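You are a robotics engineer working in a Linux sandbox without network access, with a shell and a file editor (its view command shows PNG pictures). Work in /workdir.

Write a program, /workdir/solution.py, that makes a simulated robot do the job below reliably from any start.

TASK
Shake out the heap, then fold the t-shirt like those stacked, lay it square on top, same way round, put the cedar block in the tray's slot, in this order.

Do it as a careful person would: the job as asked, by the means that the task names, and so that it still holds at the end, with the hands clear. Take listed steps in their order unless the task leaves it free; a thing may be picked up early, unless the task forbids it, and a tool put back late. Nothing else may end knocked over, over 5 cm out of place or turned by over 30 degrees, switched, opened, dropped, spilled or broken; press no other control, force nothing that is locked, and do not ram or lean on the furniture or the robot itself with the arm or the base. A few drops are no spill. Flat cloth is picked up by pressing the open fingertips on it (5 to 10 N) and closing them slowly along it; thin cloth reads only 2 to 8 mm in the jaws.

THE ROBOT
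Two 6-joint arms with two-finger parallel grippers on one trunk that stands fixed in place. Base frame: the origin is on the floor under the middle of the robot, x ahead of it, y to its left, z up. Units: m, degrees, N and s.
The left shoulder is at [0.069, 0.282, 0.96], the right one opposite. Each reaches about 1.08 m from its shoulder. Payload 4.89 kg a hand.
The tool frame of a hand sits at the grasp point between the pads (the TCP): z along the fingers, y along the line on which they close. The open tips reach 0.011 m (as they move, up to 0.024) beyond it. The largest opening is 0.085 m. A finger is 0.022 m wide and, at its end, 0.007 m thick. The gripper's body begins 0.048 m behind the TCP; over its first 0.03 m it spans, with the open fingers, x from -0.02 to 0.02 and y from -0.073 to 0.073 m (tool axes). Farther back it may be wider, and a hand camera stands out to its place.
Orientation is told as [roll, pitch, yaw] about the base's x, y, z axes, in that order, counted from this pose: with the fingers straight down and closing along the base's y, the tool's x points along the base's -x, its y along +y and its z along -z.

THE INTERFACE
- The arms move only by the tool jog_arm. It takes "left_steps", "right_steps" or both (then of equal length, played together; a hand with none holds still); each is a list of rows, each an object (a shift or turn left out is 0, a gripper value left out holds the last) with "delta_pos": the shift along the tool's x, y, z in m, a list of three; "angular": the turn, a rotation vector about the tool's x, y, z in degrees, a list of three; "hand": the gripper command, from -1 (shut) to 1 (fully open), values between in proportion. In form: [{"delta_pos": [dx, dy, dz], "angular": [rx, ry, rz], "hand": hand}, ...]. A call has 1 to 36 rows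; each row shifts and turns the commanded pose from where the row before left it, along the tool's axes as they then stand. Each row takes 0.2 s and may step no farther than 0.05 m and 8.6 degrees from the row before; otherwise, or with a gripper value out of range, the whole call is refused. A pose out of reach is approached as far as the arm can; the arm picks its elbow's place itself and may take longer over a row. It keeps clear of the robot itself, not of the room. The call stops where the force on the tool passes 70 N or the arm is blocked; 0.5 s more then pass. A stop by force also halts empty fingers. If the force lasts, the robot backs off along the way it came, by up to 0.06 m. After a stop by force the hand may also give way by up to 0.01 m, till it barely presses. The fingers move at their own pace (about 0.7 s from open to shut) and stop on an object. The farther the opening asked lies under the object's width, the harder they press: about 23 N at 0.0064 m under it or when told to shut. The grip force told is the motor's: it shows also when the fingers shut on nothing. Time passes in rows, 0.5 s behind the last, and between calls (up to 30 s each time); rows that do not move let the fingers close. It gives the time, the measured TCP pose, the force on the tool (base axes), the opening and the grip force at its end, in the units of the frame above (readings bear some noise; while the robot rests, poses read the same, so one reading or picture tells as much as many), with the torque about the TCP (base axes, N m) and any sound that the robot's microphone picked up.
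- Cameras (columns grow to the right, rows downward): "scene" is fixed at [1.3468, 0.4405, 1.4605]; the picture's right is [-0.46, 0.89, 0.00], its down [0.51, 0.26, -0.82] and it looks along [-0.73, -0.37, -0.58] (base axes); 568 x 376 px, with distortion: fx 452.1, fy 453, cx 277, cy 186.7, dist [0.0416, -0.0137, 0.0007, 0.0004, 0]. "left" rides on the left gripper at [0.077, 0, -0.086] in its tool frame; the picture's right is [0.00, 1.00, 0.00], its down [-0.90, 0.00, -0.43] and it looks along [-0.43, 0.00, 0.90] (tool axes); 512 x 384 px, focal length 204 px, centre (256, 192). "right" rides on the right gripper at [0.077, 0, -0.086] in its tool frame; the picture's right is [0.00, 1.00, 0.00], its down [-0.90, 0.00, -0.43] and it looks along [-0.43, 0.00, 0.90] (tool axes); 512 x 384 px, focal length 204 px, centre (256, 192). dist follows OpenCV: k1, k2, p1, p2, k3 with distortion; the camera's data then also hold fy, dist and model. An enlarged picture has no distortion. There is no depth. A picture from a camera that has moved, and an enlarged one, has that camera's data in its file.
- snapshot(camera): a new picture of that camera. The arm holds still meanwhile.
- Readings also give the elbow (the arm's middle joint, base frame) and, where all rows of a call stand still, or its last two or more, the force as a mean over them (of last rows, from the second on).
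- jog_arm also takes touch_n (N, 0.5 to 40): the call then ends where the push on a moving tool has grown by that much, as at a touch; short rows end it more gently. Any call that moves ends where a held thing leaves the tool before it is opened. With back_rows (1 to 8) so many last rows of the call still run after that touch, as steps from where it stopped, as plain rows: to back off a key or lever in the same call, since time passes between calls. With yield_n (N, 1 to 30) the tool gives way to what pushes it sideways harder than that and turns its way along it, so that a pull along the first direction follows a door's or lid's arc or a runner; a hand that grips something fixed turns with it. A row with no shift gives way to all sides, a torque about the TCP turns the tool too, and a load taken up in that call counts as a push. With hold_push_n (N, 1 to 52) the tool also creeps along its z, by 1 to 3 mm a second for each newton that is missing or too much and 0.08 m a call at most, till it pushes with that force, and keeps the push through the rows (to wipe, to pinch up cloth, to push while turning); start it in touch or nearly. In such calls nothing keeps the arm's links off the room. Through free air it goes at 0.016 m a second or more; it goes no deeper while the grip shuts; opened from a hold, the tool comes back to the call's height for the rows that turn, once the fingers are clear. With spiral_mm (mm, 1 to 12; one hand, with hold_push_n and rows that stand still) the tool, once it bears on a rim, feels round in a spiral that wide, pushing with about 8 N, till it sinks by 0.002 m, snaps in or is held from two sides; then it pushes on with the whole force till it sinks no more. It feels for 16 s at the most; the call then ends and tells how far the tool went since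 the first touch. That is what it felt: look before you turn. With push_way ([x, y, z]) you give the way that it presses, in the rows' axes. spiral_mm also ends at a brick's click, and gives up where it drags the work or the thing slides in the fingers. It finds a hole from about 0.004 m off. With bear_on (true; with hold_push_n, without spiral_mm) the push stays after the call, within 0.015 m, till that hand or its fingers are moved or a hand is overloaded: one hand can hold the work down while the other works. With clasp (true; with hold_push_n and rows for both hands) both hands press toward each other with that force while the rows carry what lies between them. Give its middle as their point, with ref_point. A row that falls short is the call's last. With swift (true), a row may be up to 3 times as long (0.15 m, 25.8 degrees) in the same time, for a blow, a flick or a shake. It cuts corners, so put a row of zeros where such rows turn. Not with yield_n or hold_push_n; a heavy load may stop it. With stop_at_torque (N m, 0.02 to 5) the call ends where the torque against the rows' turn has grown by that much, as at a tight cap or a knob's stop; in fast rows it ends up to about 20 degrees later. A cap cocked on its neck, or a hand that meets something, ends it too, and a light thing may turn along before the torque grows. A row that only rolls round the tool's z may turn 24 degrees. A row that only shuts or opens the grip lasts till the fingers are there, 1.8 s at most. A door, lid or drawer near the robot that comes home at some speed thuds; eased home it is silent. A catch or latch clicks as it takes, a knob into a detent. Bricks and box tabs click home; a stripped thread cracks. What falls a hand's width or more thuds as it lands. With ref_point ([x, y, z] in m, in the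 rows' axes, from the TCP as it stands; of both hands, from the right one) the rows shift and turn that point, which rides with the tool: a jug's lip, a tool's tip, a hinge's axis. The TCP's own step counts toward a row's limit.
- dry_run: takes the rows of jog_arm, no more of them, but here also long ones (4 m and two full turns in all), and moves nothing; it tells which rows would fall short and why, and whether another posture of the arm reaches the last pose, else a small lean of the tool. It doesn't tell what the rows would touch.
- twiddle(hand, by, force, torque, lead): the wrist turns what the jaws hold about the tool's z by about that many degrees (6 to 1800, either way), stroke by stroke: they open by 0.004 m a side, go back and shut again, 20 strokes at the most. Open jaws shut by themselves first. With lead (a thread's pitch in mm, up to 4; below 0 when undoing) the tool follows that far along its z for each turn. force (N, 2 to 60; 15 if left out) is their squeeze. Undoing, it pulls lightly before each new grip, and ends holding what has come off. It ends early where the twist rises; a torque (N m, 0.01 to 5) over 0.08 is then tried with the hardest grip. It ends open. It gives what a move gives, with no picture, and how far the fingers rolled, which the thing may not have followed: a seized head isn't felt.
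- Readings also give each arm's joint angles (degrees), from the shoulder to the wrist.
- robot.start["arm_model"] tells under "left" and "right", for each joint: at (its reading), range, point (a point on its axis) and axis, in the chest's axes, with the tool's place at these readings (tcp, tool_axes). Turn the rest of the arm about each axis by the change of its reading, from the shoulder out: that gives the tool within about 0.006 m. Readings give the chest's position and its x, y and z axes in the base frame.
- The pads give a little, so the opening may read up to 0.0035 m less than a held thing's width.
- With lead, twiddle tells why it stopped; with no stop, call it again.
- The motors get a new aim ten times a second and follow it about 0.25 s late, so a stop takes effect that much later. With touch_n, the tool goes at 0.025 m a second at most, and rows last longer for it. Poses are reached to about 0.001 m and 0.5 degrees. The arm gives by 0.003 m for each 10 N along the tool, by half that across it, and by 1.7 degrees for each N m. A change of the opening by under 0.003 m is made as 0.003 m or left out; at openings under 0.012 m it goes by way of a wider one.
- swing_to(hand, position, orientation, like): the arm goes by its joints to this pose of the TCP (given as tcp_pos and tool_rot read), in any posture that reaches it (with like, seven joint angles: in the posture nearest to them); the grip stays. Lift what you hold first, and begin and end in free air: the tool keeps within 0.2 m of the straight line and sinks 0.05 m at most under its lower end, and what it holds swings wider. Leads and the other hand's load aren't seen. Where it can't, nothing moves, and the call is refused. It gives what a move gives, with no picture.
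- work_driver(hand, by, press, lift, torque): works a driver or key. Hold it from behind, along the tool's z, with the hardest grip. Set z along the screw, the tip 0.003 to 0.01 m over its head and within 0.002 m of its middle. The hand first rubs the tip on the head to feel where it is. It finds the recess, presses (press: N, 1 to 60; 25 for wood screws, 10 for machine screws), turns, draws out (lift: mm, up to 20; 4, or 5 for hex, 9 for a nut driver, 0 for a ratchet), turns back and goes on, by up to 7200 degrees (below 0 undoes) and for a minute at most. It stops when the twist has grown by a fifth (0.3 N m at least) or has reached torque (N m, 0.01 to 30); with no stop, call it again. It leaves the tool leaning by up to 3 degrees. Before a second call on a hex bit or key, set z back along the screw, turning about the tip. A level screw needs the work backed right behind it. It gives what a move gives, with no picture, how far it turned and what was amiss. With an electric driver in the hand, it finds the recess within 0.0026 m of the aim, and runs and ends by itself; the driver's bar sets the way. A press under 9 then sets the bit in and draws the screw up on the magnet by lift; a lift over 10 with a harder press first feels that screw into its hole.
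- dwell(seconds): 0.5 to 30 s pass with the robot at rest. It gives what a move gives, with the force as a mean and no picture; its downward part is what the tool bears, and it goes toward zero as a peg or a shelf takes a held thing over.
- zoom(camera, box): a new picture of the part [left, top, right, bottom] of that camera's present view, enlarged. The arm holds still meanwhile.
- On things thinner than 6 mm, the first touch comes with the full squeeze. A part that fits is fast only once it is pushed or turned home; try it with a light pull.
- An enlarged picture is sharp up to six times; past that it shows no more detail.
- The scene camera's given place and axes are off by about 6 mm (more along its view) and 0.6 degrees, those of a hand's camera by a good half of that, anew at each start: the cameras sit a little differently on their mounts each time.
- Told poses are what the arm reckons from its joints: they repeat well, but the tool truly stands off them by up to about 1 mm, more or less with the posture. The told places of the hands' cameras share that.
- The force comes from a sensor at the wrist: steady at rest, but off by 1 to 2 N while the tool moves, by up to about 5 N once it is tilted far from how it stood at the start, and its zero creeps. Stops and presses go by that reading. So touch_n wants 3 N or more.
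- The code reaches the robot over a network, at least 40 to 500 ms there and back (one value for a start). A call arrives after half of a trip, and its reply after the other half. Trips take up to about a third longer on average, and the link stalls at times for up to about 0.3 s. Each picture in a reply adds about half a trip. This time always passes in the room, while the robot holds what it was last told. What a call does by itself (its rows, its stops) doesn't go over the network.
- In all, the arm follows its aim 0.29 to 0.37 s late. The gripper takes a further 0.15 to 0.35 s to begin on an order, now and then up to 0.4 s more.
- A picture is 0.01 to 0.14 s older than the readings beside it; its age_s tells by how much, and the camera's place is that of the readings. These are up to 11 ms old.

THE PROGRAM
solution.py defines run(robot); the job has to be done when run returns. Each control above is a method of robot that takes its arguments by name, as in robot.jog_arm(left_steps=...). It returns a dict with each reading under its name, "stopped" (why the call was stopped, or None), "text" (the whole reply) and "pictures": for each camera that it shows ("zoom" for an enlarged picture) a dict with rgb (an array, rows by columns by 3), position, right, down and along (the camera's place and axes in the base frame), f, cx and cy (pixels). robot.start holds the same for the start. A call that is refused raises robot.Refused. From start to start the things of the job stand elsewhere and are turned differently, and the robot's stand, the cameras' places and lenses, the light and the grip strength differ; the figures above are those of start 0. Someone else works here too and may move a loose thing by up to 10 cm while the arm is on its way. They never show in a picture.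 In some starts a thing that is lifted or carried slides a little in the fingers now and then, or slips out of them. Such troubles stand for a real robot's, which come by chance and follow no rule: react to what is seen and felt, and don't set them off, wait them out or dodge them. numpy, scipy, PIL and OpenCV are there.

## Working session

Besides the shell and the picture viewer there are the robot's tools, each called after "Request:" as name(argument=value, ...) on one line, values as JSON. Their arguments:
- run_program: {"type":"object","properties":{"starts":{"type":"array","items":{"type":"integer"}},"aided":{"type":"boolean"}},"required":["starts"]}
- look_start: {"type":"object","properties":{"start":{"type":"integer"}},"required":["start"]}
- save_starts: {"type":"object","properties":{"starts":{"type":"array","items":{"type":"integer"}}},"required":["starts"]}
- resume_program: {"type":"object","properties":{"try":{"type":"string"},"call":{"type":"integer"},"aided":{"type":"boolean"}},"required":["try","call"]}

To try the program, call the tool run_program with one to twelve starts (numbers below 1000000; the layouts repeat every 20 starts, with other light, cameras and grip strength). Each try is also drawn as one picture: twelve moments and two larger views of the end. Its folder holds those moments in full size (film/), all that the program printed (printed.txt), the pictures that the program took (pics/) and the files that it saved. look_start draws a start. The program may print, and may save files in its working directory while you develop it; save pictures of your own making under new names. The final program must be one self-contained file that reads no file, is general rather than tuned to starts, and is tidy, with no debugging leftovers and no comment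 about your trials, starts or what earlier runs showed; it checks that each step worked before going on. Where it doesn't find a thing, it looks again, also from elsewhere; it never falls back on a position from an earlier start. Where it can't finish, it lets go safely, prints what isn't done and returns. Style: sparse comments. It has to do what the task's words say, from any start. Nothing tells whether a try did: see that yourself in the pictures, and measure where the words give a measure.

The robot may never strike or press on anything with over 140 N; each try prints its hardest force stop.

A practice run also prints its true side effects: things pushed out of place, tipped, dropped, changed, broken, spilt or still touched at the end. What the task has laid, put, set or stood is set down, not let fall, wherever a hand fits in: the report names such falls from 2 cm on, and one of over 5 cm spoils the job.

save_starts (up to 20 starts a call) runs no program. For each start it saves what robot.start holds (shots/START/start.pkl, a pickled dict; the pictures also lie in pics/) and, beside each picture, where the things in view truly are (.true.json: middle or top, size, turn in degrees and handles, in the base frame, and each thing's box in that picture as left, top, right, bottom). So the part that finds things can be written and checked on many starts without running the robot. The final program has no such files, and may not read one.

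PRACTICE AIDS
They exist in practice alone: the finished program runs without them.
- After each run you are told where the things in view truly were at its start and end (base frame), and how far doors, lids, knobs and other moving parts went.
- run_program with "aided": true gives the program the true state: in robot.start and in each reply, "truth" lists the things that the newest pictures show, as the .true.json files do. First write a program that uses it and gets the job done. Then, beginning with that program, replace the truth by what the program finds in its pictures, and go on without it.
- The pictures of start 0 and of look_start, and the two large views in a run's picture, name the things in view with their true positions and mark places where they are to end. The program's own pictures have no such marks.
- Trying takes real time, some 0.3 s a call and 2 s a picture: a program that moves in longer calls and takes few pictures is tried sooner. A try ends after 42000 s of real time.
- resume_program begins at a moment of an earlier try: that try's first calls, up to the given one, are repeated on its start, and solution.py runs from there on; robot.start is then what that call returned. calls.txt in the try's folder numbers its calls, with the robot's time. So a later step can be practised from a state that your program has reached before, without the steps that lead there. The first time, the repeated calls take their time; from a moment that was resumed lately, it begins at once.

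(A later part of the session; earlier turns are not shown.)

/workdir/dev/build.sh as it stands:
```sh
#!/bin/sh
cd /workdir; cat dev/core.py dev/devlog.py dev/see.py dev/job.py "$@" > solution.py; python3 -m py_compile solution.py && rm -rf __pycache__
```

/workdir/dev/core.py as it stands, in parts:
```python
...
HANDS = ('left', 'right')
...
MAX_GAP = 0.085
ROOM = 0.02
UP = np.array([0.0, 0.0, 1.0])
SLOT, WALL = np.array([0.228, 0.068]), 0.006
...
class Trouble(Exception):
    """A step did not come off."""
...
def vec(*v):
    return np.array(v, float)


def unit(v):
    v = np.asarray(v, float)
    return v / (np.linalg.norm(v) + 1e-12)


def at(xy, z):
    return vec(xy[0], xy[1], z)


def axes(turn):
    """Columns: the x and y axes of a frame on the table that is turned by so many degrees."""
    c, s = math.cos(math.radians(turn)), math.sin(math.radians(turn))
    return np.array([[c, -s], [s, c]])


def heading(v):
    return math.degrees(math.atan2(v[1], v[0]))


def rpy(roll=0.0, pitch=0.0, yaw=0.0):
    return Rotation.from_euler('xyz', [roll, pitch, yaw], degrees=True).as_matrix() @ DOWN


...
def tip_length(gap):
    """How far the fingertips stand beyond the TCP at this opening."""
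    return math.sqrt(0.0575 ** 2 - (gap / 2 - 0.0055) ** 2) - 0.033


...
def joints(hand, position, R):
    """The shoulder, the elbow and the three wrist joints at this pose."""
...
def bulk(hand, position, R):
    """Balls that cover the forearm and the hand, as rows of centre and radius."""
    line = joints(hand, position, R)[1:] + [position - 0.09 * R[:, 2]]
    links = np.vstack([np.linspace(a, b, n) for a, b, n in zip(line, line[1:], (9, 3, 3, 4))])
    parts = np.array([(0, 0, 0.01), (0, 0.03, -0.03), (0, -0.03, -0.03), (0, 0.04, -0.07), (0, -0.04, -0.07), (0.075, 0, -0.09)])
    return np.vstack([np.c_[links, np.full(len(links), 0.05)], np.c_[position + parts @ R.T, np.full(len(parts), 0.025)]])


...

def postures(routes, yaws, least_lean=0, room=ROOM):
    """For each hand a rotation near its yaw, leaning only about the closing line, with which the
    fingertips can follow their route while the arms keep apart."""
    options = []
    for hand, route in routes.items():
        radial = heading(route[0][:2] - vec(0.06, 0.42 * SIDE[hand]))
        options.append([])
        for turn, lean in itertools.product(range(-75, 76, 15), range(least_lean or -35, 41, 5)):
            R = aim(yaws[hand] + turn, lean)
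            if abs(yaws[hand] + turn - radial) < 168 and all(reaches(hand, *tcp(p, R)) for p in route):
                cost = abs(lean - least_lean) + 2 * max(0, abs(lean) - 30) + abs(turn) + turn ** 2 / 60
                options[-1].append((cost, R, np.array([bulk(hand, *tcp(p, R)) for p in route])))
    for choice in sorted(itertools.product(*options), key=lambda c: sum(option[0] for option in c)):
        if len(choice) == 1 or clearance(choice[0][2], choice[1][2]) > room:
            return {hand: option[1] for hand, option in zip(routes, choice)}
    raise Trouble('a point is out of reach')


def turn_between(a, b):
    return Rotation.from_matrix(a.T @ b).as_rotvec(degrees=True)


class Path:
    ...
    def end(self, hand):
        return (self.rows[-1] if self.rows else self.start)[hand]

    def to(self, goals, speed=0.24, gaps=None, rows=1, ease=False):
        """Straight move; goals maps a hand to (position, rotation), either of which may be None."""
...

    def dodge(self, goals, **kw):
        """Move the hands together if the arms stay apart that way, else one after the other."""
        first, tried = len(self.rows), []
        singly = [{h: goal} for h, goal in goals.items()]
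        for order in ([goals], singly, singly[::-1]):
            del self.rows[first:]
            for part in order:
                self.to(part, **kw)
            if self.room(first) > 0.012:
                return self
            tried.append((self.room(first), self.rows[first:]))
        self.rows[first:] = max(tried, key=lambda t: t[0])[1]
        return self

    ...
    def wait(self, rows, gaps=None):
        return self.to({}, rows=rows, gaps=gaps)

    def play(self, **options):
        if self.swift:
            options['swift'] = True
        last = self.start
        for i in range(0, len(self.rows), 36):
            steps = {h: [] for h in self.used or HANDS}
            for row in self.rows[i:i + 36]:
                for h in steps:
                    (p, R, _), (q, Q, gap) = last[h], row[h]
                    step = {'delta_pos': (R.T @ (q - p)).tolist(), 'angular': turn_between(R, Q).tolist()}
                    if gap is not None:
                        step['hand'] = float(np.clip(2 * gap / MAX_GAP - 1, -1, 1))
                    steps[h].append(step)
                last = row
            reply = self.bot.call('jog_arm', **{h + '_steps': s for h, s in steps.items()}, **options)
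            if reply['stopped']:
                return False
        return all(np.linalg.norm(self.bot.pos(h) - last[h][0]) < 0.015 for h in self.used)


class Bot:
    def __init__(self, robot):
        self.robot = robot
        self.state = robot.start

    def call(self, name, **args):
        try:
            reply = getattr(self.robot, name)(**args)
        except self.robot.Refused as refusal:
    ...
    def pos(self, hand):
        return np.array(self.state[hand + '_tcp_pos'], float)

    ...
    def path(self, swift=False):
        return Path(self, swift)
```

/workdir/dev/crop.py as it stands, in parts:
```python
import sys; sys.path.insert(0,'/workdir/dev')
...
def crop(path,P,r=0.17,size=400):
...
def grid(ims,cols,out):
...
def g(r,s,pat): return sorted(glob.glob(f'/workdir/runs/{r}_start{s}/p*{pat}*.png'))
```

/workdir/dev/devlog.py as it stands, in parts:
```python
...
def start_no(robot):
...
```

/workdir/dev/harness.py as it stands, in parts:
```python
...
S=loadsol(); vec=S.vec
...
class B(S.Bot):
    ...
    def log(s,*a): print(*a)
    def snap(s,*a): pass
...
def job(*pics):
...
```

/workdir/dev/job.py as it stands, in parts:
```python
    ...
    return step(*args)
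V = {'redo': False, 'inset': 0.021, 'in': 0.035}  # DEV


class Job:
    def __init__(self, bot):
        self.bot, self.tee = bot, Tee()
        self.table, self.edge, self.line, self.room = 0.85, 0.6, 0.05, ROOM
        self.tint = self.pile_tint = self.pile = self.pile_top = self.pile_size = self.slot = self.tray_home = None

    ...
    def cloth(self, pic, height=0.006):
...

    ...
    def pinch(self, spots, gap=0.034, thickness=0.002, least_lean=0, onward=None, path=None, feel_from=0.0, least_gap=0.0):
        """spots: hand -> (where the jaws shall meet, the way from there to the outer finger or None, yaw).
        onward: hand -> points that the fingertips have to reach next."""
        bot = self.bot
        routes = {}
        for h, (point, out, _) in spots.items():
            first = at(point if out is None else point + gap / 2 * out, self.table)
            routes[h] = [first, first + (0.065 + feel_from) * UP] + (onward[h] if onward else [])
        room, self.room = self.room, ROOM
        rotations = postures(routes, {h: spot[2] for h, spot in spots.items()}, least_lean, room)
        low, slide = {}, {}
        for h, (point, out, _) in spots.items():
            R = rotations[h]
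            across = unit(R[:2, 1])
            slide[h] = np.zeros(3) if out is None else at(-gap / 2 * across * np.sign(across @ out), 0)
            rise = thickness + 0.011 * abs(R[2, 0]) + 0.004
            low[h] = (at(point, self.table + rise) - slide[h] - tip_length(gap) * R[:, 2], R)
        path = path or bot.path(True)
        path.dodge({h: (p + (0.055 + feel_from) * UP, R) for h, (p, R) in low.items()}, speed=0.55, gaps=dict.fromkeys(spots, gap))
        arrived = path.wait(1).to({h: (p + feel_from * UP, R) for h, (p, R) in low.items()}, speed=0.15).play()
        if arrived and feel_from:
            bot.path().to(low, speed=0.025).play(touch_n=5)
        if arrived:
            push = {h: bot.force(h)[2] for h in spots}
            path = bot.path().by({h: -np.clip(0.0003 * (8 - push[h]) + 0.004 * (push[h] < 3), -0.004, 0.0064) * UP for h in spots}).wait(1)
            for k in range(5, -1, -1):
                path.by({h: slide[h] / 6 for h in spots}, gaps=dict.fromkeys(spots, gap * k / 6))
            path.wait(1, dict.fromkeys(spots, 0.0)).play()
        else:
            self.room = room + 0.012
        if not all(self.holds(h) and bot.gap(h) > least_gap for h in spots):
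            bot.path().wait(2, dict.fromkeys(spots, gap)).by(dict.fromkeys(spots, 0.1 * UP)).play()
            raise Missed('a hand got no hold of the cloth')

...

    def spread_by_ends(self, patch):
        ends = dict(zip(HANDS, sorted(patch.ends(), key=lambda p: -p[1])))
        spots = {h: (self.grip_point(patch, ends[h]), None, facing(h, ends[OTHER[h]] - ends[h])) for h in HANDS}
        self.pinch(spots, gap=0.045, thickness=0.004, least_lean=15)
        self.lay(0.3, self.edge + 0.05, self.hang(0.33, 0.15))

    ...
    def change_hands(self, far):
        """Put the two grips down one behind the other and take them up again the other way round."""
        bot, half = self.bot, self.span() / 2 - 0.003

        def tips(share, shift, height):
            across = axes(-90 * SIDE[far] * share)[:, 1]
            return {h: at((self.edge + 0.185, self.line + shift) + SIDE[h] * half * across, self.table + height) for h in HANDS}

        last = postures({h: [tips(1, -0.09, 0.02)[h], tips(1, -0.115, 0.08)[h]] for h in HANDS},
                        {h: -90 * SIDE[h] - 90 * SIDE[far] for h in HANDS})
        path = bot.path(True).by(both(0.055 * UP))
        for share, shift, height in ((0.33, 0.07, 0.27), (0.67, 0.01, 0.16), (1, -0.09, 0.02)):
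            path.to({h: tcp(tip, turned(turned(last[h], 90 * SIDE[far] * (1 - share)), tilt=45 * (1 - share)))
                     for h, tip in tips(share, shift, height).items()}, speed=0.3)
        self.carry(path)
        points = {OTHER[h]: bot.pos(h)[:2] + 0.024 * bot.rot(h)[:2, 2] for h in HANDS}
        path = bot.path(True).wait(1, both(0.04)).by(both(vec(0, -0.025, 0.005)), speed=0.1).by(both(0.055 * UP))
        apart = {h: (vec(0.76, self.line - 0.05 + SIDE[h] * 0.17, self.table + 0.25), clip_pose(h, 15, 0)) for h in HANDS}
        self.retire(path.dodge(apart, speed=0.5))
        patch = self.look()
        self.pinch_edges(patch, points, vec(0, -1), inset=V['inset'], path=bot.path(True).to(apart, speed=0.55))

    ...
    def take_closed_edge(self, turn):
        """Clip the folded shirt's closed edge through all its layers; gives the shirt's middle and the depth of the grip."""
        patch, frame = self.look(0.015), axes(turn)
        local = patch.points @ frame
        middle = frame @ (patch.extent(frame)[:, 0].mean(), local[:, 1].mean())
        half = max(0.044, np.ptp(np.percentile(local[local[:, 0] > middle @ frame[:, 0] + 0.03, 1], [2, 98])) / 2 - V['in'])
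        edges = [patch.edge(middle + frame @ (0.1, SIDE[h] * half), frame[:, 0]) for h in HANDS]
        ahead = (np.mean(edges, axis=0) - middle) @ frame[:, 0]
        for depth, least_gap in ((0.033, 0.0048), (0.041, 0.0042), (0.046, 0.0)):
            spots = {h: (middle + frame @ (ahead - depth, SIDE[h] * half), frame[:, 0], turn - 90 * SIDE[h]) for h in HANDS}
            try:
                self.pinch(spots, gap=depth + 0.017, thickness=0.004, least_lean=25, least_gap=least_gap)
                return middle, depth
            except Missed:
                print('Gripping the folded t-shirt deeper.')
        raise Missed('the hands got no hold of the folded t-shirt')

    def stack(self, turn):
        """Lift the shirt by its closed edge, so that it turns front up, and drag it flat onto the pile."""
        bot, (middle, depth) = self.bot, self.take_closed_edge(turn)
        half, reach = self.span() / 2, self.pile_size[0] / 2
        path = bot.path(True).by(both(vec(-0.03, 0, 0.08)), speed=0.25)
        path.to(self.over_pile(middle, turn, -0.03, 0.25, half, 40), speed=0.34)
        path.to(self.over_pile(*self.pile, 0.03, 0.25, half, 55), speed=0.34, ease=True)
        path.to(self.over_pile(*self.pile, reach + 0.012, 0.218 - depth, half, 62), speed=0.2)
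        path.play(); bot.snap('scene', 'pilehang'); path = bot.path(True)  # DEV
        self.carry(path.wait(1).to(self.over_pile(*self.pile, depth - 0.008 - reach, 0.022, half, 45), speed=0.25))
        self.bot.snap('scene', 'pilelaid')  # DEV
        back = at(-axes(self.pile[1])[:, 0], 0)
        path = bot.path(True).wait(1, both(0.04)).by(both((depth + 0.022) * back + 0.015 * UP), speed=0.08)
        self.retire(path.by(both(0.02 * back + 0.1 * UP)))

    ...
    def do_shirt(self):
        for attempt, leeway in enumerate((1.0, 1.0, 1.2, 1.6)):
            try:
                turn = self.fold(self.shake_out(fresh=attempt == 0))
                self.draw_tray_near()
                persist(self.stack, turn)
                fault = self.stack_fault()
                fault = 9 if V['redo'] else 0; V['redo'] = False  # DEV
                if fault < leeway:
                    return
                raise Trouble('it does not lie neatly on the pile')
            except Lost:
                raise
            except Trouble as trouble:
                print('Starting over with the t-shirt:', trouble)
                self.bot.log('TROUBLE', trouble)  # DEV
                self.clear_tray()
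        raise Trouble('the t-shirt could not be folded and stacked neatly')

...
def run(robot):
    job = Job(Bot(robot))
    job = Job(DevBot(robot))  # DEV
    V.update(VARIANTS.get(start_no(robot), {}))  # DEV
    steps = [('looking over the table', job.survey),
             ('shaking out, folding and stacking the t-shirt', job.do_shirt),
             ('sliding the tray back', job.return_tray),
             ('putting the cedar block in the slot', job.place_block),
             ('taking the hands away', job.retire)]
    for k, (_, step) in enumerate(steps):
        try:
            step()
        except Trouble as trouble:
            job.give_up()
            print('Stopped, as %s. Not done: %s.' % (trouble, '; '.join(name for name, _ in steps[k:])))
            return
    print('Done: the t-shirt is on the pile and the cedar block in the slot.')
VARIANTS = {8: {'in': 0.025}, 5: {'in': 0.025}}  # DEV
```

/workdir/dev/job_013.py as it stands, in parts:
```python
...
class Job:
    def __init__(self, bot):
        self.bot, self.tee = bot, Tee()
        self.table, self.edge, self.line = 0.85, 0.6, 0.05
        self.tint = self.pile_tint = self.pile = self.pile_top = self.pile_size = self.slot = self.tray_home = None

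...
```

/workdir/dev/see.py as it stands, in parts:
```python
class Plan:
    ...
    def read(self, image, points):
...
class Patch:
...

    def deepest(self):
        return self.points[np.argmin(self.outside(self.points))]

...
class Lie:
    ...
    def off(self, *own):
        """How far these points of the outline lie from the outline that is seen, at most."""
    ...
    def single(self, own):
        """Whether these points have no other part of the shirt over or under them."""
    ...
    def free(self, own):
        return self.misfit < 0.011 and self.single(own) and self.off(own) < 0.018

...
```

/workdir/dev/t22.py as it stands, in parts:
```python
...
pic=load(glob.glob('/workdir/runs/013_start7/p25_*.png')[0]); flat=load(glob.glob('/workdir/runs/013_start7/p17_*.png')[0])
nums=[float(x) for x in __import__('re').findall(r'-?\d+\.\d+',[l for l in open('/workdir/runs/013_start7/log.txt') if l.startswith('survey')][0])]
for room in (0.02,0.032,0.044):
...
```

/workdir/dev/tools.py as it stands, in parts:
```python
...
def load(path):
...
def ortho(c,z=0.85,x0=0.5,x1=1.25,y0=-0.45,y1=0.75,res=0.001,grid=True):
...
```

```bash
cd /workdir/dev; cat > t23.py <<'E'
from harness import *
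import re
def which(L,R):
    a,b=S.bulk('left',*L),S.bulk('right',*R)
    d=np.linalg.norm(a[:,None,:3]-b[None,:,:3],axis=-1)-a[:,None,3]-b[None,:,3]
    i,j=np.unravel_index(d.argmin(),d.shape); return round(d.min(),3),i,j
P=lambda p,r:(vec(*p),S.rpy(*r))
for n,L,R in [('7',P([0.709,-0.117,0.937],[0,-35,0]),P([0.932,-0.096,0.953],[0,-28,16])),
 ('9a',P([0.707,-0.042,1.072],[0,-19,-2]),P([0.947,-0.088,0.935],[0,-25,17])),
 ('9b',P([0.699,-0.098,1.011],[0,-31,0]),P([0.946,-0.085,0.935],[0,-25,17])),
 ('9c',P([0.701,-0.078,1.124],[1,-29,0]),P([0.906,-0.104,1.05],[0,-23,18])),
 ('9ok',P([0.694,-0.168,0.88],[0,-40,2]),P([0.946,-0.089,0.882],[0,-25,32]))]:
    print(n,which(L,R))
print(np.array(S.joints('left',*P([0.701,-0.0779,1.1237],[0.8,-29.2,-0.5]))),np.array(S.joints('right',*P([0.9065,-0.1044,1.0502],[0.0,-23.0,17.6]))))
rows=[]
for f in sorted(glob.glob('/workdir/runs/01[1-4]_*/log.txt')):
    for l in open(f):
        m=re.search(r'\| l (\[.*?\]) (\[.*?\]).*\| r (\[.*?\]) (\[.*?\])',l)
        if m:
            v=[eval(x) for x in m.groups()]; rows.append((which(P(v[0],v[1]),P(v[2],v[3])),f.split('/')[-2],l.split()[0],v))
rows.sort(key=lambda r:r[0][0])
for r in [r for r in rows if r[0][1]<19 and r[0][2]<19][:45]: print(r)
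E
python t23.py
```

```text
7 (np.float64(0.031), np.int64(17), np.int64(11))
9a (np.float64(0.018), np.int64(21), np.int64(11))
9b (np.float64(0.016), np.int64(18), np.int64(11))
9c (np.float64(0.004), np.int64(18), np.int64(11))
9ok (np.float64(0.069), np.int64(14), np.int64(3))
[[ 0.06   0.42   0.96 ]
 [ 0.252  0.292  1.317]
 [ 0.578  0.076  1.293]
 [ 0.507 -0.03   1.293]
 [ 0.583 -0.08   1.335]] [[ 0.06  -0.42   0.96 ]
 [ 0.368 -0.356  1.245]
 [ 0.752 -0.276  1.234]
 [ 0.726 -0.152  1.234]
 [ 0.816 -0.133  1.273]]
((np.float64(0.004), np.int64(18), np.int64(11)), '014_start9', '#65', [[0.701, -0.078, 1.124], [1, -29, 0], [0.906, -0.104, 1.05], [0, -23, 18]])
((np.float64(0.004), np.int64(18), np.int64(11)), '014_start9', '#67', [[0.701, -0.078, 1.124], [1, -29, 0], [0.906, -0.104, 1.05], [0, -23, 18]])
((np.float64(0.015), np.int64(18), np.int64(11)), '014_start9', '#64', [[0.699, -0.098, 1.111], [0, -31, 0], [0.946, -0.085, 1.034], [0, -25, 17]])
((np.float64(0.016), np.int64(16), np.int64(14)), '012_start16', '#71', [[0.706, 0.255, 0.88], [0, -5, -44], [0.842, 0.1, 0.881], [0, 30, 150]])
((np.float64(0.016), np.int64(18), np.int64(11)), '014_start9', '#63', [[0.699, -0.098, 1.011], [0, -31, 0], [0.946, -0.085, 0.935], [0, -25, 17]])
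((np.float64(0.019), np.int64(16), np.int64(14)), '012_start16', '#72', [[0.694, 0.242, 0.877], [0, -5, -45], [0.833, 0.087, 0.878], [0, 30, 151]])
((np.float64(0.02), np.int64(16), np.int64(11)), '012_start9', '#35', [[0.66, -0.054, 0.88], [0, -5, 0], [0.894, -0.046, 0.88], [0, 10, -180]])
((np.float64(0.02), np.int64(17), np.int64(11)), '013_start7', '#66', [[0.71, -0.115, 1.05], [0, -35, 0], [0.932, -0.095, 1.053], [0, -29, 16]])
((np.float64(0.02), np.int64(17), np.int64(11)), '013_start7', '#67', [[0.71, -0.115, 1.05], [0, -35, 0], [0.932, -0.095, 1.052], [0, -29, 16]])
((np.float64(0.021), np.int64(16), np.int64(11)), '014_start6', '#35', [[0.67, -0.05, 0.881], [0, -5, 0], [0.903, -0.052, 0.882], [0, 10, 180]])
((np.float64(0.022), np.int64(16), np.int64(11)), '011_start4', '#35', [[0.666, -0.043, 0.88], [0, -5, 0], [0.899, -0.046, 0.882], [0, 10, -180]])
((np.float64(0.022), np.int64(18), np.int64(11)), '013_start0', '#62', [[0.727, -0.107, 0.878], [0, -26, -4], [0.961, -0.059, 0.877], [0, -35, 41]])
((np.float64(0.022), np.int64(5), np.int64(14)), '013_start2', '#49', [[0.953, 0.184, 0.882], [0, -20, -15], [0.722, 0.24, 0.882], [0, -25, 0]])
((np.float64(0.023), np.int64(17), np.int64(11)), '011_start12', '#55', [[0.725, -0.115, 0.879], [0, -20, -3], [0.962, -0.082, 0.878], [0, -35, 42]])
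((np.float64(0.023), np.int64(16), np.int64(11)), '011_start4', '#36', [[0.666, -0.026, 0.876], [0, -5, 0], [0.899, -0.031, 0.877], [0, 10, -180]])
((np.float64(0.023), np.int64(16), np.int64(11)), '012_start9', '#36', [[0.66, -0.037, 0.876], [0, -5, 0], [0.895, -0.03, 0.878], [0, 10, 180]])
((np.float64(0.023), np.int64(17), np.int64(11)), '014_start10', '#80', [[0.719, -0.1, 0.878], [0, -20, 2], [0.968, -0.071, 0.878], [0, -30, 32]])
((np.float64(0.024), np.int64(16), np.int64(11)), '011_start5', '#52', [[0.666, -0.044, 0.882], [0, -5, 0], [0.902, -0.048, 0.88], [0, 10, -180]])
((np.float64(0.024), np.int64(11), np.int64(17)), '012_start18', '#32', [[0.89, -0.04, 0.888], [0, 25, -180], [0.657, -0.04, 0.888], [0, -25, 0]])
((np.float64(0.024), np.int64(16), np.int64(11)), '013_start3', '#48', [[0.665, -0.045, 0.88], [0, -5, 0], [0.902, -0.039, 0.881], [0, 10, 180]])
((np.float64(0.024), np.int64(4), np.int64(14)), '013_start7', '#44', [[0.959, 0.193, 0.883], [0, -20, -15], [0.708, 0.247, 0.882], [0, -25, 0]])
((np.float64(0.024), np.int64(11), np.int64(17)), '014_start4', '#32', [[0.893, -0.04, 0.886], [0, 25, -180], [0.659, -0.041, 0.888], [0, -25, 0]])
((np.float64(0.024), np.int64(16), np.int64(11)), '014_start6', '#36', [[0.669, -0.034, 0.876], [0, -5, -1], [0.904, -0.035, 0.877], [0, 10, 180]])
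((np.float64(0.024), np.int64(5), np.int64(14)), '014_start9', '#49', [[0.934, 0.18, 0.881], [0, -20, 2], [0.683, 0.242, 0.881], [0, -20, 17]])
((np.float64(0.025), np.int64(11), np.int64(17)), '012_start15', '#120', [[0.896, -0.04, 0.889], [0, 25, -180], [0.661, -0.04, 0.89], [0, -25, 0]])
((np.float64(0.025), np.int64(11), np.int64(17)), '013_start0', '#32', [[0.896, -0.041, 0.888], [0, 25, 180], [0.661, -0.041, 0.89], [0, -25, 0]])
((np.float64(0.025), np.int64(16), np.int64(11)), '013_start3', '#49', [[0.665, -0.029, 0.877], [0, -5, 0], [0.902, -0.024, 0.877], [0, 10, 180]])
((np.float64(0.025), np.int64(4), np.int64(14)), '014_start10', '#69', [[0.963, 0.188, 0.881], [0, -20, -13], [0.716, 0.243, 0.882], [0, -25, 2]])
((np.float64(0.025), np.int64(4), np.int64(14)), '014_start4', '#49', [[0.94, 0.194, 0.882], [0, -20, 4], [0.697, 0.243, 0.882], [0, -30, 4]])
((np.float64(0.025), np.int64(11), np.int64(17)), '014_start6', '#32', [[0.897, -0.041, 0.889], [0, 25, 180], [0.662, -0.04, 0.889], [0, -25, 0]])
((np.float64(0.025), np.int64(11), np.int64(17)), '014_start9', '#32', [[0.888, -0.04, 0.888], [0, 25, -180], [0.654, -0.041, 0.889], [0, -25, 0]])
((np.float64(0.026), np.int64(4), np.int64(14)), '011_start10', '#61', [[0.963, 0.185, 0.881], [0, -25, 3], [0.728, 0.239, 0.882], [0, -40, 2]])
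((np.float64(0.026), np.int64(11), np.int64(17)), '012_start13', '#32', [[0.893, -0.04, 0.886], [0, 25, -180], [0.656, -0.04, 0.887], [-1, -25, 0]])
((np.float64(0.026), np.int64(16), np.int64(11)), '012_start16', '#88', [[0.668, -0.04, 0.882], [0, -5, -1], [0.905, -0.046, 0.88], [0, 10, 180]])
((np.float64(0.026), np.int64(11), np.int64(17)), '013_start2', '#32', [[0.891, -0.04, 0.888], [0, 25, 180], [0.657, -0.041, 0.887], [0, -25, 0]])
((np.float64(0.026), np.int64(18), np.int64(11)), '013_start3', '#77', [[0.714, -0.096, 0.88], [0, -25, 2], [0.971, -0.064, 0.878], [0, -35, 32]])
((np.float64(0.026), np.int64(17), np.int64(11)), '013_start7', '#57', [[0.709, -0.117, 1.037], [0, -35, 0], [0.931, -0.095, 1.053], [0, -29, 16]])
((np.float64(0.026), np.int64(17), np.int64(11)), '013_start7', '#61', [[0.709, -0.118, 1.037], [0, -35, 0], [0.934, -0.095, 1.05], [0, -29, 15]])
((np.float64(0.026), np.int64(17), np.int64(11)), '013_start7', '#65', [[0.71, -0.115, 1.036], [0, -35, 0], [0.932, -0.095, 1.052], [0, -29, 16]])
((np.float64(0.026), np.int64(17), np.int64(11)), '014_start10', '#79', [[0.72, -0.116, 0.881], [0, -20, 2], [0.975, -0.084, 0.879], [0, -30, 32]])
((np.float64(0.026), np.int64(4), np.int64(14)), '014_start5', '#66', [[0.954, 0.193, 0.884], [0, -20, -5], [0.704, 0.252, 0.883], [0, -25, 9]])
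((np.float64(0.027), np.int64(11), np.int64(17)), '011_start5', '#49', [[0.896, -0.04, 0.889], [0, 25, -180], [0.659, -0.04, 0.889], [0, -25, 0]])
((np.float64(0.027), np.int64(16), np.int64(11)), '011_start5', '#53', [[0.665, -0.028, 0.877], [0, -5, 0], [0.902, -0.032, 0.878], [0, 10, 180]])
((np.float64(0.027), np.int64(11), np.int64(17)), '012_start16', '#85', [[0.899, -0.041, 0.891], [0, 25, 180], [0.662, -0.04, 0.89], [0, -25, 0]])
((np.float64(0.027), np.int64(16), np.int64(11)), '013_start0', '#35', [[0.667, -0.04, 0.88], [0, -5, 0], [0.904, -0.047, 0.882], [0, 10, 180]])
```

```bash
cd /workdir/dev; cat > v6.py <<'E'
from crop import *
import sys
ims=[]
for a in sys.argv[1:]:
    r,s,k=a.split(':'); k=int(k)
    ah=g(r,s,'ahead')[k]; n=int(os.path.basename(ah)[1:3])
    pre=lambda pat:[f for f in g(r,s,pat) if int(os.path.basename(f)[1:3])<n][-1]
    post=[f for f in g(r,s,'state_z') if int(os.path.basename(f)[1:3])>n][0]
    ims+=[crop(pre('hang_scene'),(0.78,0.06,1.13),0.3,400),crop(ah,(0.8,0.05,0.9),0.3,400),cv2.resize(load(post)['rgb'][:,:,::-1],(427,320))]
grid(ims,3,'a.png')
E
python v6.py 014:6:0 014:10:0 014:4:0 014:6:1
```

```text
(no output)
```

View /workdir/dev/a.png

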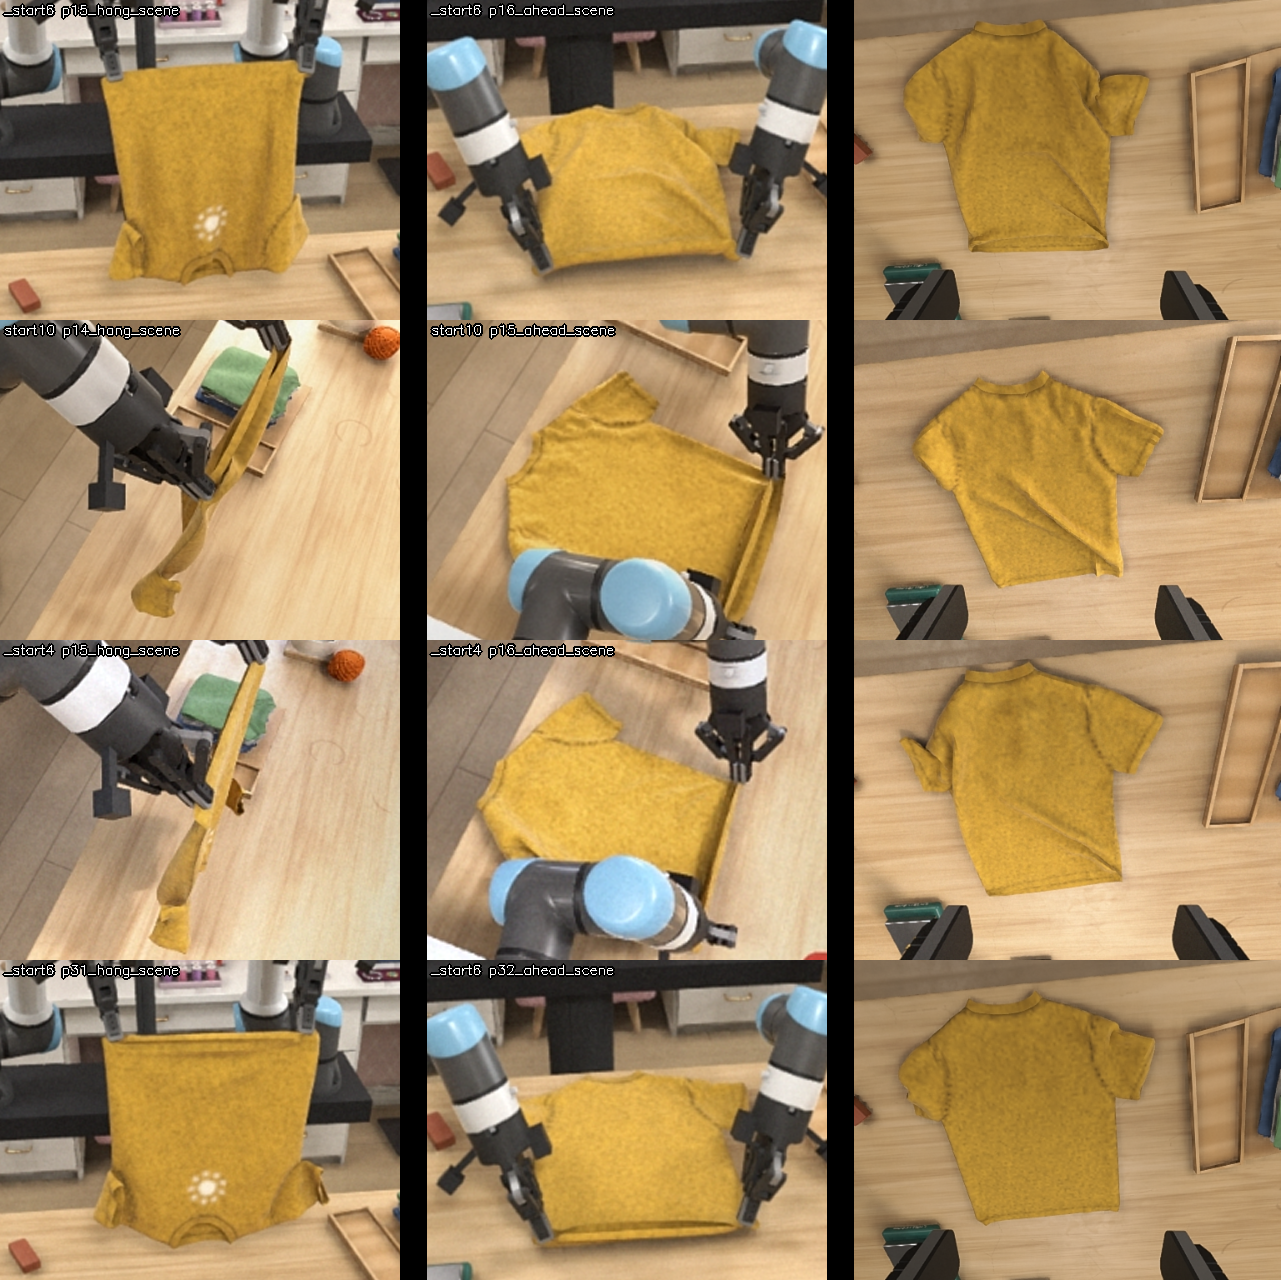

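```bash
cd /workdir/dev; cat > v3.py <<'E'
from crop import *
import sys,re
ims=[]
for a in sys.argv[1:]:
    r,s=a.split(':')
    for k,f in enumerate(g(r,s,'pilelaid')):
        n=int(os.path.basename(f)[1:3]); log=open(f'/workdir/runs/{r}_start{s}/log.txt').read()
        after=[x for x in g(r,s,'') if n<int(os.path.basename(x)[1:3])<=n+5]
        m=re.findall(r'TRAY \[.*?\] \(\[(.*?), (.*?)\]',log[:log.index(os.path.basename(f)[:-4])])[-1]; P=(float(m[0]),float(m[1]),0.92)
        row=[crop(f,P,0.2,380)]+[crop(x,P,0.2,380) for x in after if 'look' in x or 'stacked' in x][:4]
        ims+=row+[np.zeros((10,10,3),np.uint8)]*(5-len(row))
grid(ims,5,'a.png')
E
python v3.py 014:4 014:9 013:19 013:0; cd ..; tail -30 runs/014_start4/printed.txt; ls runs/014_start4 runs/014_start4/film
```

```text
Done: the t-shirt is on the pile and the cedar block in the slot.
runs/014_start4:
calls.txt
film
film.png
log.txt
p01_look_left.json
p01_look_left.png
p02_look_right.json
p02_look_right.png
p03_look_left.json
p03_look_left.png
p04_look_left.json
p04_look_left.png
p05_look_left.json
p05_look_left.png
p06_look_left.json
p06_look_left.png
p07_state_zleft.json
p07_state_zleft.png
p08_lifted_scene.json
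p08_lifted_scene.png
p09_hang_scene.json
p09_hang_scene.png
p10_look_left.json
p10_look_left.png
p11_look_left.json
p11_look_left.png
p12_state_zleft.json
p12_state_zleft.png
p13_look_left.json
p13_look_left.png
p14_lifted_scene.json
p14_lifted_scene.png
p15_hang_scene.json
p15_hang_scene.png
p16_ahead_scene.json
p16_ahead_scene.png
p17_look_left.json
p17_look_left.png
p18_look_left.json
p18_look_left.png
p19_state_zleft.json
p19_state_zleft.png
p20_look_left.json
p20_look_left.png
p21_over_scene.json
p21_over_scene.png
p22_look_left.json
p22_look_left.png
p23_look_left.json
p23_look_left.png
p24_look_left.json
p24_look_left.png
p25_fold1_zleft.json
p25_fold1_zleft.png
p26_look_left.json
p26_look_left.png
p27_over_scene.json
p27_over_scene.png
p28_look_right.json
p28_look_right.png
p29_look_right.json
p29_look_right.png
p30_look_left.json
p30_look_left.png
p31_fold2_zleft.json
p31_fold2_zleft.png
p32_look_left.json
p32_look_left.png
p33_over_scene.json
p33_over_scene.png
p34_fold3_zleft.json
p34_fold3_zleft.png
p35_look_left.json
p35_look_left.png
p36_look_left.json
p36_look_left.png
p37_look_left.json
p37_look_left.png
p38_look_left.json
p38_look_left.png
p39_look_left.json
p39_look_left.png
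p40_pilehang_scene.json
p40_pilehang_scene.png
p41_pilelaid_scene.json
p41_pilelaid_scene.png
p42_look_left.json
p42_look_left.png
p43_look_left.json
p43_look_left.png
p44_look_left.json
p44_look_left.png
p45_stacked_scene.json
p45_stacked_scene.png
p46_look_left.json
p46_look_left.png
p47_look_left.json
p47_look_left.png
p48_look_left.json
p48_look_left.png
p49_look_right.json
p49_look_right.png
p50_look_left.json
p50_look_left.png
p51_look_left.json
p51_look_left.png
p52_look_left.json
p52_look_left.png
p53_look_left.json
p53_look_left.png
p54_look_left.json
p54_look_left.png
p55_look_left.json
p55_look_left.png
pics
printed.txt
solution.py

runs/014_start4/film:
00_0s.png
01_17s.png
02_39s.png
03_55s.png
04_72s.png
05_93s.png
06_110s.png
07_133s.png
08_159s.png
09_175s.png
10_210s.png
11_237s.png
```

View /workdir/dev/a.png

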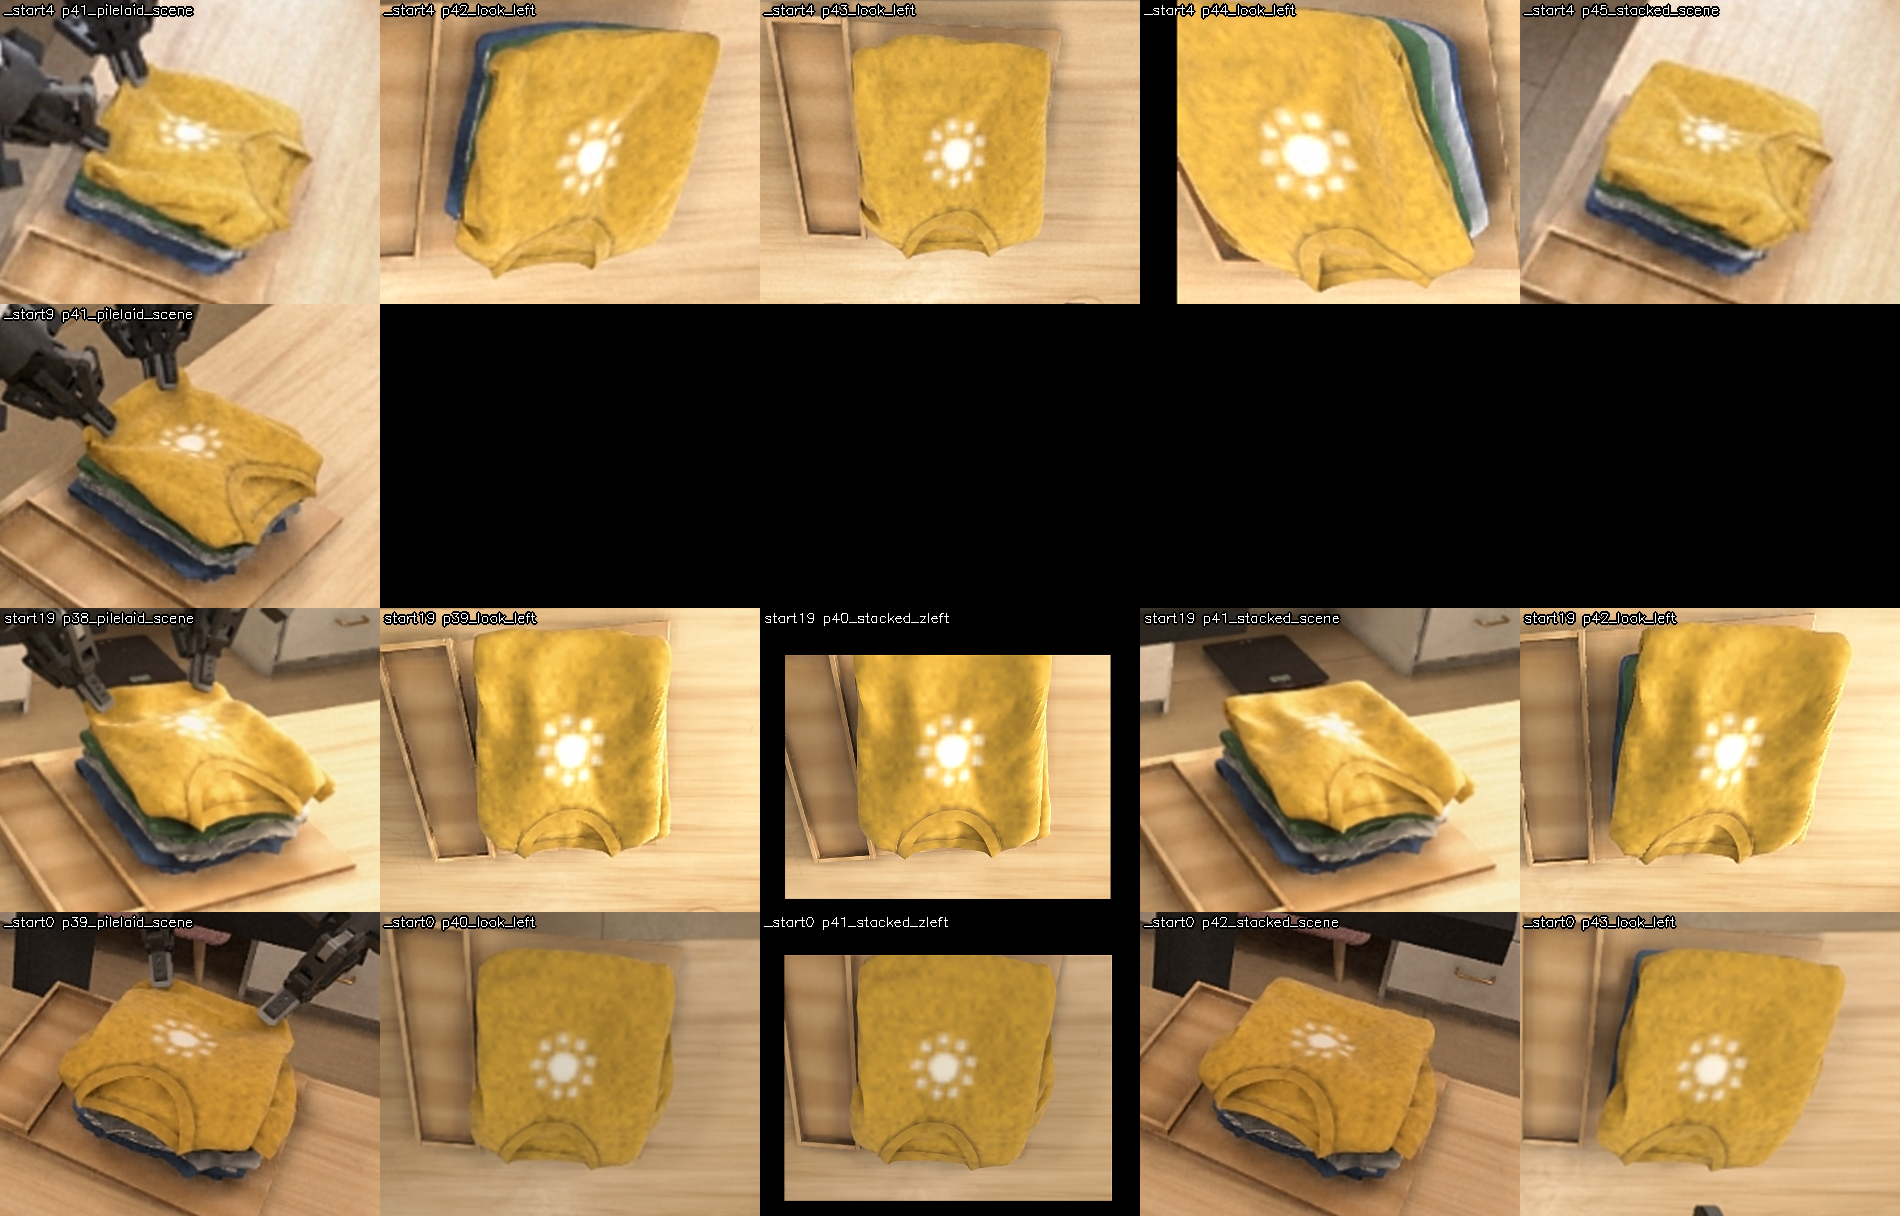

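```bash
cd /workdir/dev; cp core.py core_014.py; cp see.py see_014.py; cp job.py job_014.py
python - <<'E'
def sub(f,a,b,n=1):
    s=open(f).read(); assert s.count(a)==n,(f,a,s.count(a)); open(f,'w').write(s.replace(a,b))
sub('core.py',"ROOM = 0.02\n","")
sub('core.py',"least_lean=0, room=ROOM):","least_lean=0, room=0.02):")
sub('core.py','''    def dodge(self, goals, **kw):''','''    def passes(self, first=0):
        """Whether the arms get past each other from this row on; where it is close, the robot is asked."""
        rows = self.rows[::-1 - len(self.rows) // 37][::-1]
        return self.room(first) > 0.05 or 'other arm' not in self.bot.call('dry_run', **self.steps(self.start, rows))['text']

    def dodge(self, goals, **kw):''')
sub('core.py',"            if self.room(first) > 0.012:\n","            if self.room(first) > 0.012 and self.passes(first):\n")
s=open('core.py').read(); i=s.index("    def play(self"); j=s.index("class Bot:")
s=s[:i]+'''    def steps(self, last, rows):
        """These rows as the robot takes them: each in the tool's axes of the one before."""
        steps = {h: [] for h in self.used or HANDS}
        for before, row in zip([last] + rows, rows):
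            for h in steps:
                (p, R, _), (q, Q, gap) = before[h], row[h]
                step = {'delta_pos': (R.T @ (q - p)).tolist(), 'angular': turn_between(R, Q).tolist()}
                if gap is not None:
                    step['hand'] = float(np.clip(2 * gap / MAX_GAP - 1, -1, 1))
                steps[h].append(step)
        return {h + '_steps': s for h, s in steps.items()}

    def play(self, **options):
        """Tells whether the hands arrived."""
        if self.swift:
            options['swift'] = True
        for i in range(0, len(self.rows), 36):
            steps = self.steps(self.rows[i - 1] if i else self.start, self.rows[i:i + 36])
            if self.bot.call('jog_arm', **steps, **options)['stopped']:
                return False
        return all(np.linalg.norm(self.bot.pos(h) - self.end(h)[0]) < 0.015 for h in self.used)


'''+s[j:]
open('core.py','w').write(s)

sub('see.py','''    def deepest(self):''','''    def other_ends(self):
        """The corner that stands out most beside the line between the ends, and the end that lies farther from it."""
        a, b = self.ends()
        corner = self.rim[np.argmax(np.abs((self.rim - (a + b) / 2) @ axes(heading(b - a))) @ (1, 1.3))]
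        return [corner, max(a, b, key=lambda end: np.linalg.norm(end - corner))]

    def deepest(self):''')
sub('see.py',"return self.misfit < 0.011 and self.single(own) and self.off(own) < 0.018","return self.misfit < 0.011 and (self.patch.area > 0.1 or self.single(own)) and self.off(own) < 0.018")

sub('job.py',"V = {'redo': False, 'inset': 0.021, 'in': 0.035}  # DEV\n","")
sub('job.py',"self.table, self.edge, self.line, self.room = 0.85, 0.6, 0.05, ROOM","self.table, self.edge, self.line = 0.85, 0.6, 0.05")
s=open('job.py').read(); i=s.index("        room, self.room = self.room, ROOM"); j=s.index("        if arrived and feel_from:")
s=s[:i]+'''        path = path or bot.path(True)
        begin, low, slide = len(path.rows), {}, {}
        for room in (0.02, 0.032, 0.044, 0.056):
            for h, R in postures(routes, {h: spot[2] for h, spot in spots.items()}, least_lean, room).items():
                (point, out, _), across = spots[h], unit(R[:2, 1])
                slide[h] = np.zeros(3) if out is None else at(-gap / 2 * across * np.sign(across @ out), 0)
                rise = thickness + 0.011 * abs(R[2, 0]) + 0.004
                low[h] = (at(point, self.table + rise) - slide[h] - tip_length(gap) * R[:, 2], R)
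            del path.rows[begin:]
            path.dodge({h: (p + (0.055 + feel_from) * UP, R) for h, (p, R) in low.items()}, speed=0.55, gaps=dict.fromkeys(spots, gap))
            if path.wait(1).to({h: (p + feel_from * UP, R) for h, (p, R) in low.items()}, speed=0.15).passes(begin):
                break
        else:
            raise Trouble("the arms would be in each other's way")
        arrived = path.play()
'''+s[j:]
open('job.py','w').write(s)
sub('job.py',"        else:\n            self.room = room + 0.012\n","")
sub('job.py',"inset=V['inset']","inset=0.021")
sub('job.py',"V['in'])","0.035)")
sub('job.py',"    V.update(VARIANTS.get(start_no(robot), {}))  # DEV\n","")
sub('job.py',"VARIANTS = {8: {'in': 0.025}, 5: {'in': 0.025}}  # DEV\n","")
sub('job.py',"                fault = 9 if V['redo'] else 0; V['redo'] = False  # DEV\n","")
sub('job.py',"        path.play(); bot.snap('scene', 'pilehang'); path = bot.path(True)  # DEV\n","")
sub('job.py','''    def spread_by_ends(self, patch):
        ends = dict(zip(HANDS, sorted(patch.ends(), key=lambda p: -p[1])))''','''    def spread_by_ends(self, patch, ends):
        ends = dict(zip(HANDS, sorted(ends, key=lambda p: -p[1])))''')
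E
grep -h "FOLD sides" ../runs/01[1-4]*/log.txt | wc -l
for f in ../runs/01[2-4]*/log.txt; do grep -H -E "FOLD sides|refused|STACKED" $f | cut -c9-260; done
```

```text
11
012_start13/log.txt:FOLD sides [[-0.008, -0.01, -0.012, -0.015, -0.015, -0.023], [0.02, 0.019, 0.018, 0.014, 0.006, -0.004]] 0.395
012_start13/log.txt:FOLD would be refused
012_start13/log.txt:STACKED [-0.101, -0.099] [0.089, 0.101] [-0.101, -0.102] [0.101, 0.11] [0.0, 0.01] [0.407, 0.718, 0.67, 0.509] ([0.745, 0.342], 0.5) [0.199, 0.182]
013_start0/log.txt:FOLD sides [[-0.008, -0.008, -0.008, -0.008, -0.014, -0.014], [-0.004, -0.011, -0.013, -0.014, -0.017, -0.03]]
013_start0/log.txt:STACKED [-0.09, -0.09] [0.101, 0.093] [-0.092, -0.097] [0.107, 0.102] [0.016, -0.007] [0.351, 0.26, 0.578, 0.406] ([0.719, 0.384], -4.5) [0.197, 0.182]
013_start1/log.txt:FOLD sides [[-0.001, -0.007, -0.012, -0.014, -0.023, -0.027], [-0.009, -0.004, -0.004, -0.004, -0.003, -0.003]]
013_start1/log.txt:STACKED [-0.1, -0.089] [0.088, 0.095] [-0.104, -0.093] [0.099, 0.102] [0.012, 0.001] [0.449, 0.42, 0.628, 0.305] ([0.726, 0.358], 6.0) [0.199, 0.182]
013_start19/log.txt:FOLD sides [[-0.011, -0.013, -0.016, -0.014, -0.019, -0.021], [-0.003, -0.005, -0.007, -0.008, -0.01, -0.015]]
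013_start19/log.txt:STACKED [-0.101, -0.091] [0.091, 0.084] [-0.105, -0.099] [0.101, 0.097] [0.011, 0.004] [0.357, 0.342, 0.749, 0.286] ([0.737, 0.352], 3.0) [0.199, 0.184]
013_start2/log.txt:FOLD sides [[-0.003, -0.003, -0.001, 0.001, 0.006, 0.0], [-0.003, -0.008, -0.01, -0.018, -0.037, -0.057]]
013_start2/log.txt:STACKED [-0.103, -0.093] [0.094, 0.086] [-0.127, -0.098] [0.107, 0.094] [0.002, -0.014] [0.204, 0.106, 1.382, 0.72] ([0.735, 0.362], -0.5) [0.196, 0.182]
013_start3/log.txt:FOLD sides [[-0.01, -0.007, -0.007, -0.001, -0.0, -0.002], [-0.008, -0.008, -0.011, -0.01, -0.014, -0.021]]
013_start3/log.txt:STACKED [-0.091, -0.103] [0.099, 0.101] [-0.095, -0.116] [0.106, 0.108] [0.015, -0.012] [0.515, 0.938, 0.765, 0.612] ([0.721, 0.384], -8.0) [0.197, 0.181]
014_start10/log.txt:FOLD sides [[-0.0, -0.006, -0.012, -0.012, -0.017, -0.024], [-0.006, -0.007, -0.008, -0.007, -0.009, -0.014]]
014_start4/log.txt:FOLD sides [[-0.005, -0.004, -0.007, -0.01, -0.019, -0.017], [0.001, -0.003, -0.007, -0.004, -0.011, -0.024]]
014_start4/log.txt:STACKED [-0.09, -0.088] [0.1, 0.091] [-0.093, -0.091] [0.112, 0.098] [0.01, 0.004] [0.011, 0.002] [0.329, 0.246, 0.668, 0.257, 0.267] ([0.74, 0.35], -2.0) [0.196, 0.179]
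014_start5/log.txt:FOLD sides [[-0.004, -0.004, -0.003, -0.0, -0.001, -0.006], [-0.005, -0.01, -0.01, -0.013, -0.02, -0.029]]
014_start6/log.txt:FOLD sides [[-0.003, -0.005, -0.008, -0.009, -0.012, -0.021], [-0.008, -0.007, -0.007, -0.008, -0.011, -0.017]]
014_start9/log.txt:FOLD sides [[-0.008, -0.01, -0.011, -0.009, -0.008, -0.01], [-0.006, -0.006, -0.009, -0.011, -0.018, -0.028]]
```

```bash
cd /workdir/dev; cat > t24.py <<'E'
from harness import *
from crop import grid
import re
ims=[]
for f in sorted(glob.glob('/workdir/runs/01[1-4]_*/log.txt')):
    L=open(f).read().split('\n'); sv=[l for l in L if l.startswith('survey')]
    if not sv: continue
    nums=[float(x) for x in re.findall(r'-?\d+\.\d+',sv[0])]; k=0
    for i,l in enumerate(L):
        if l.startswith('STATE'):
            k+=1
            if k>1 and 'sh False hem False' in l and not l.endswith('True'):
                p=[x for x in L[:i] if 'look_left' in x][-1].split()[-1]
                pic=load(os.path.dirname(f)+'/'+p+'.png'); J,F=job(pic); J.tint=vec(*nums[2:4]); pa=J.cloth(pic)
                im=ortho(pic,0.857,0.56,1.04,-0.3,0.4,0.002)
                px=lambda q:(int((0.4-q[1])/0.002),int((1.04-q[0])/0.002))
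                for q in pa.ends(): cv2.circle(im,px(q),7,(255,0,0),2)
                for q in pa.other_ends(): cv2.circle(im,px(q),4,(0,0,255),-1)
                cv2.putText(im,f.split('/')[-2]+' '+p[:3]+' '+l.split()[2],(40,28),0,0.45,(255,255,255),1); ims.append(im)
grid(ims,5,'/workdir/dev/a.png')
E
./build.sh; python t24.py
```

```text
(no output)
```

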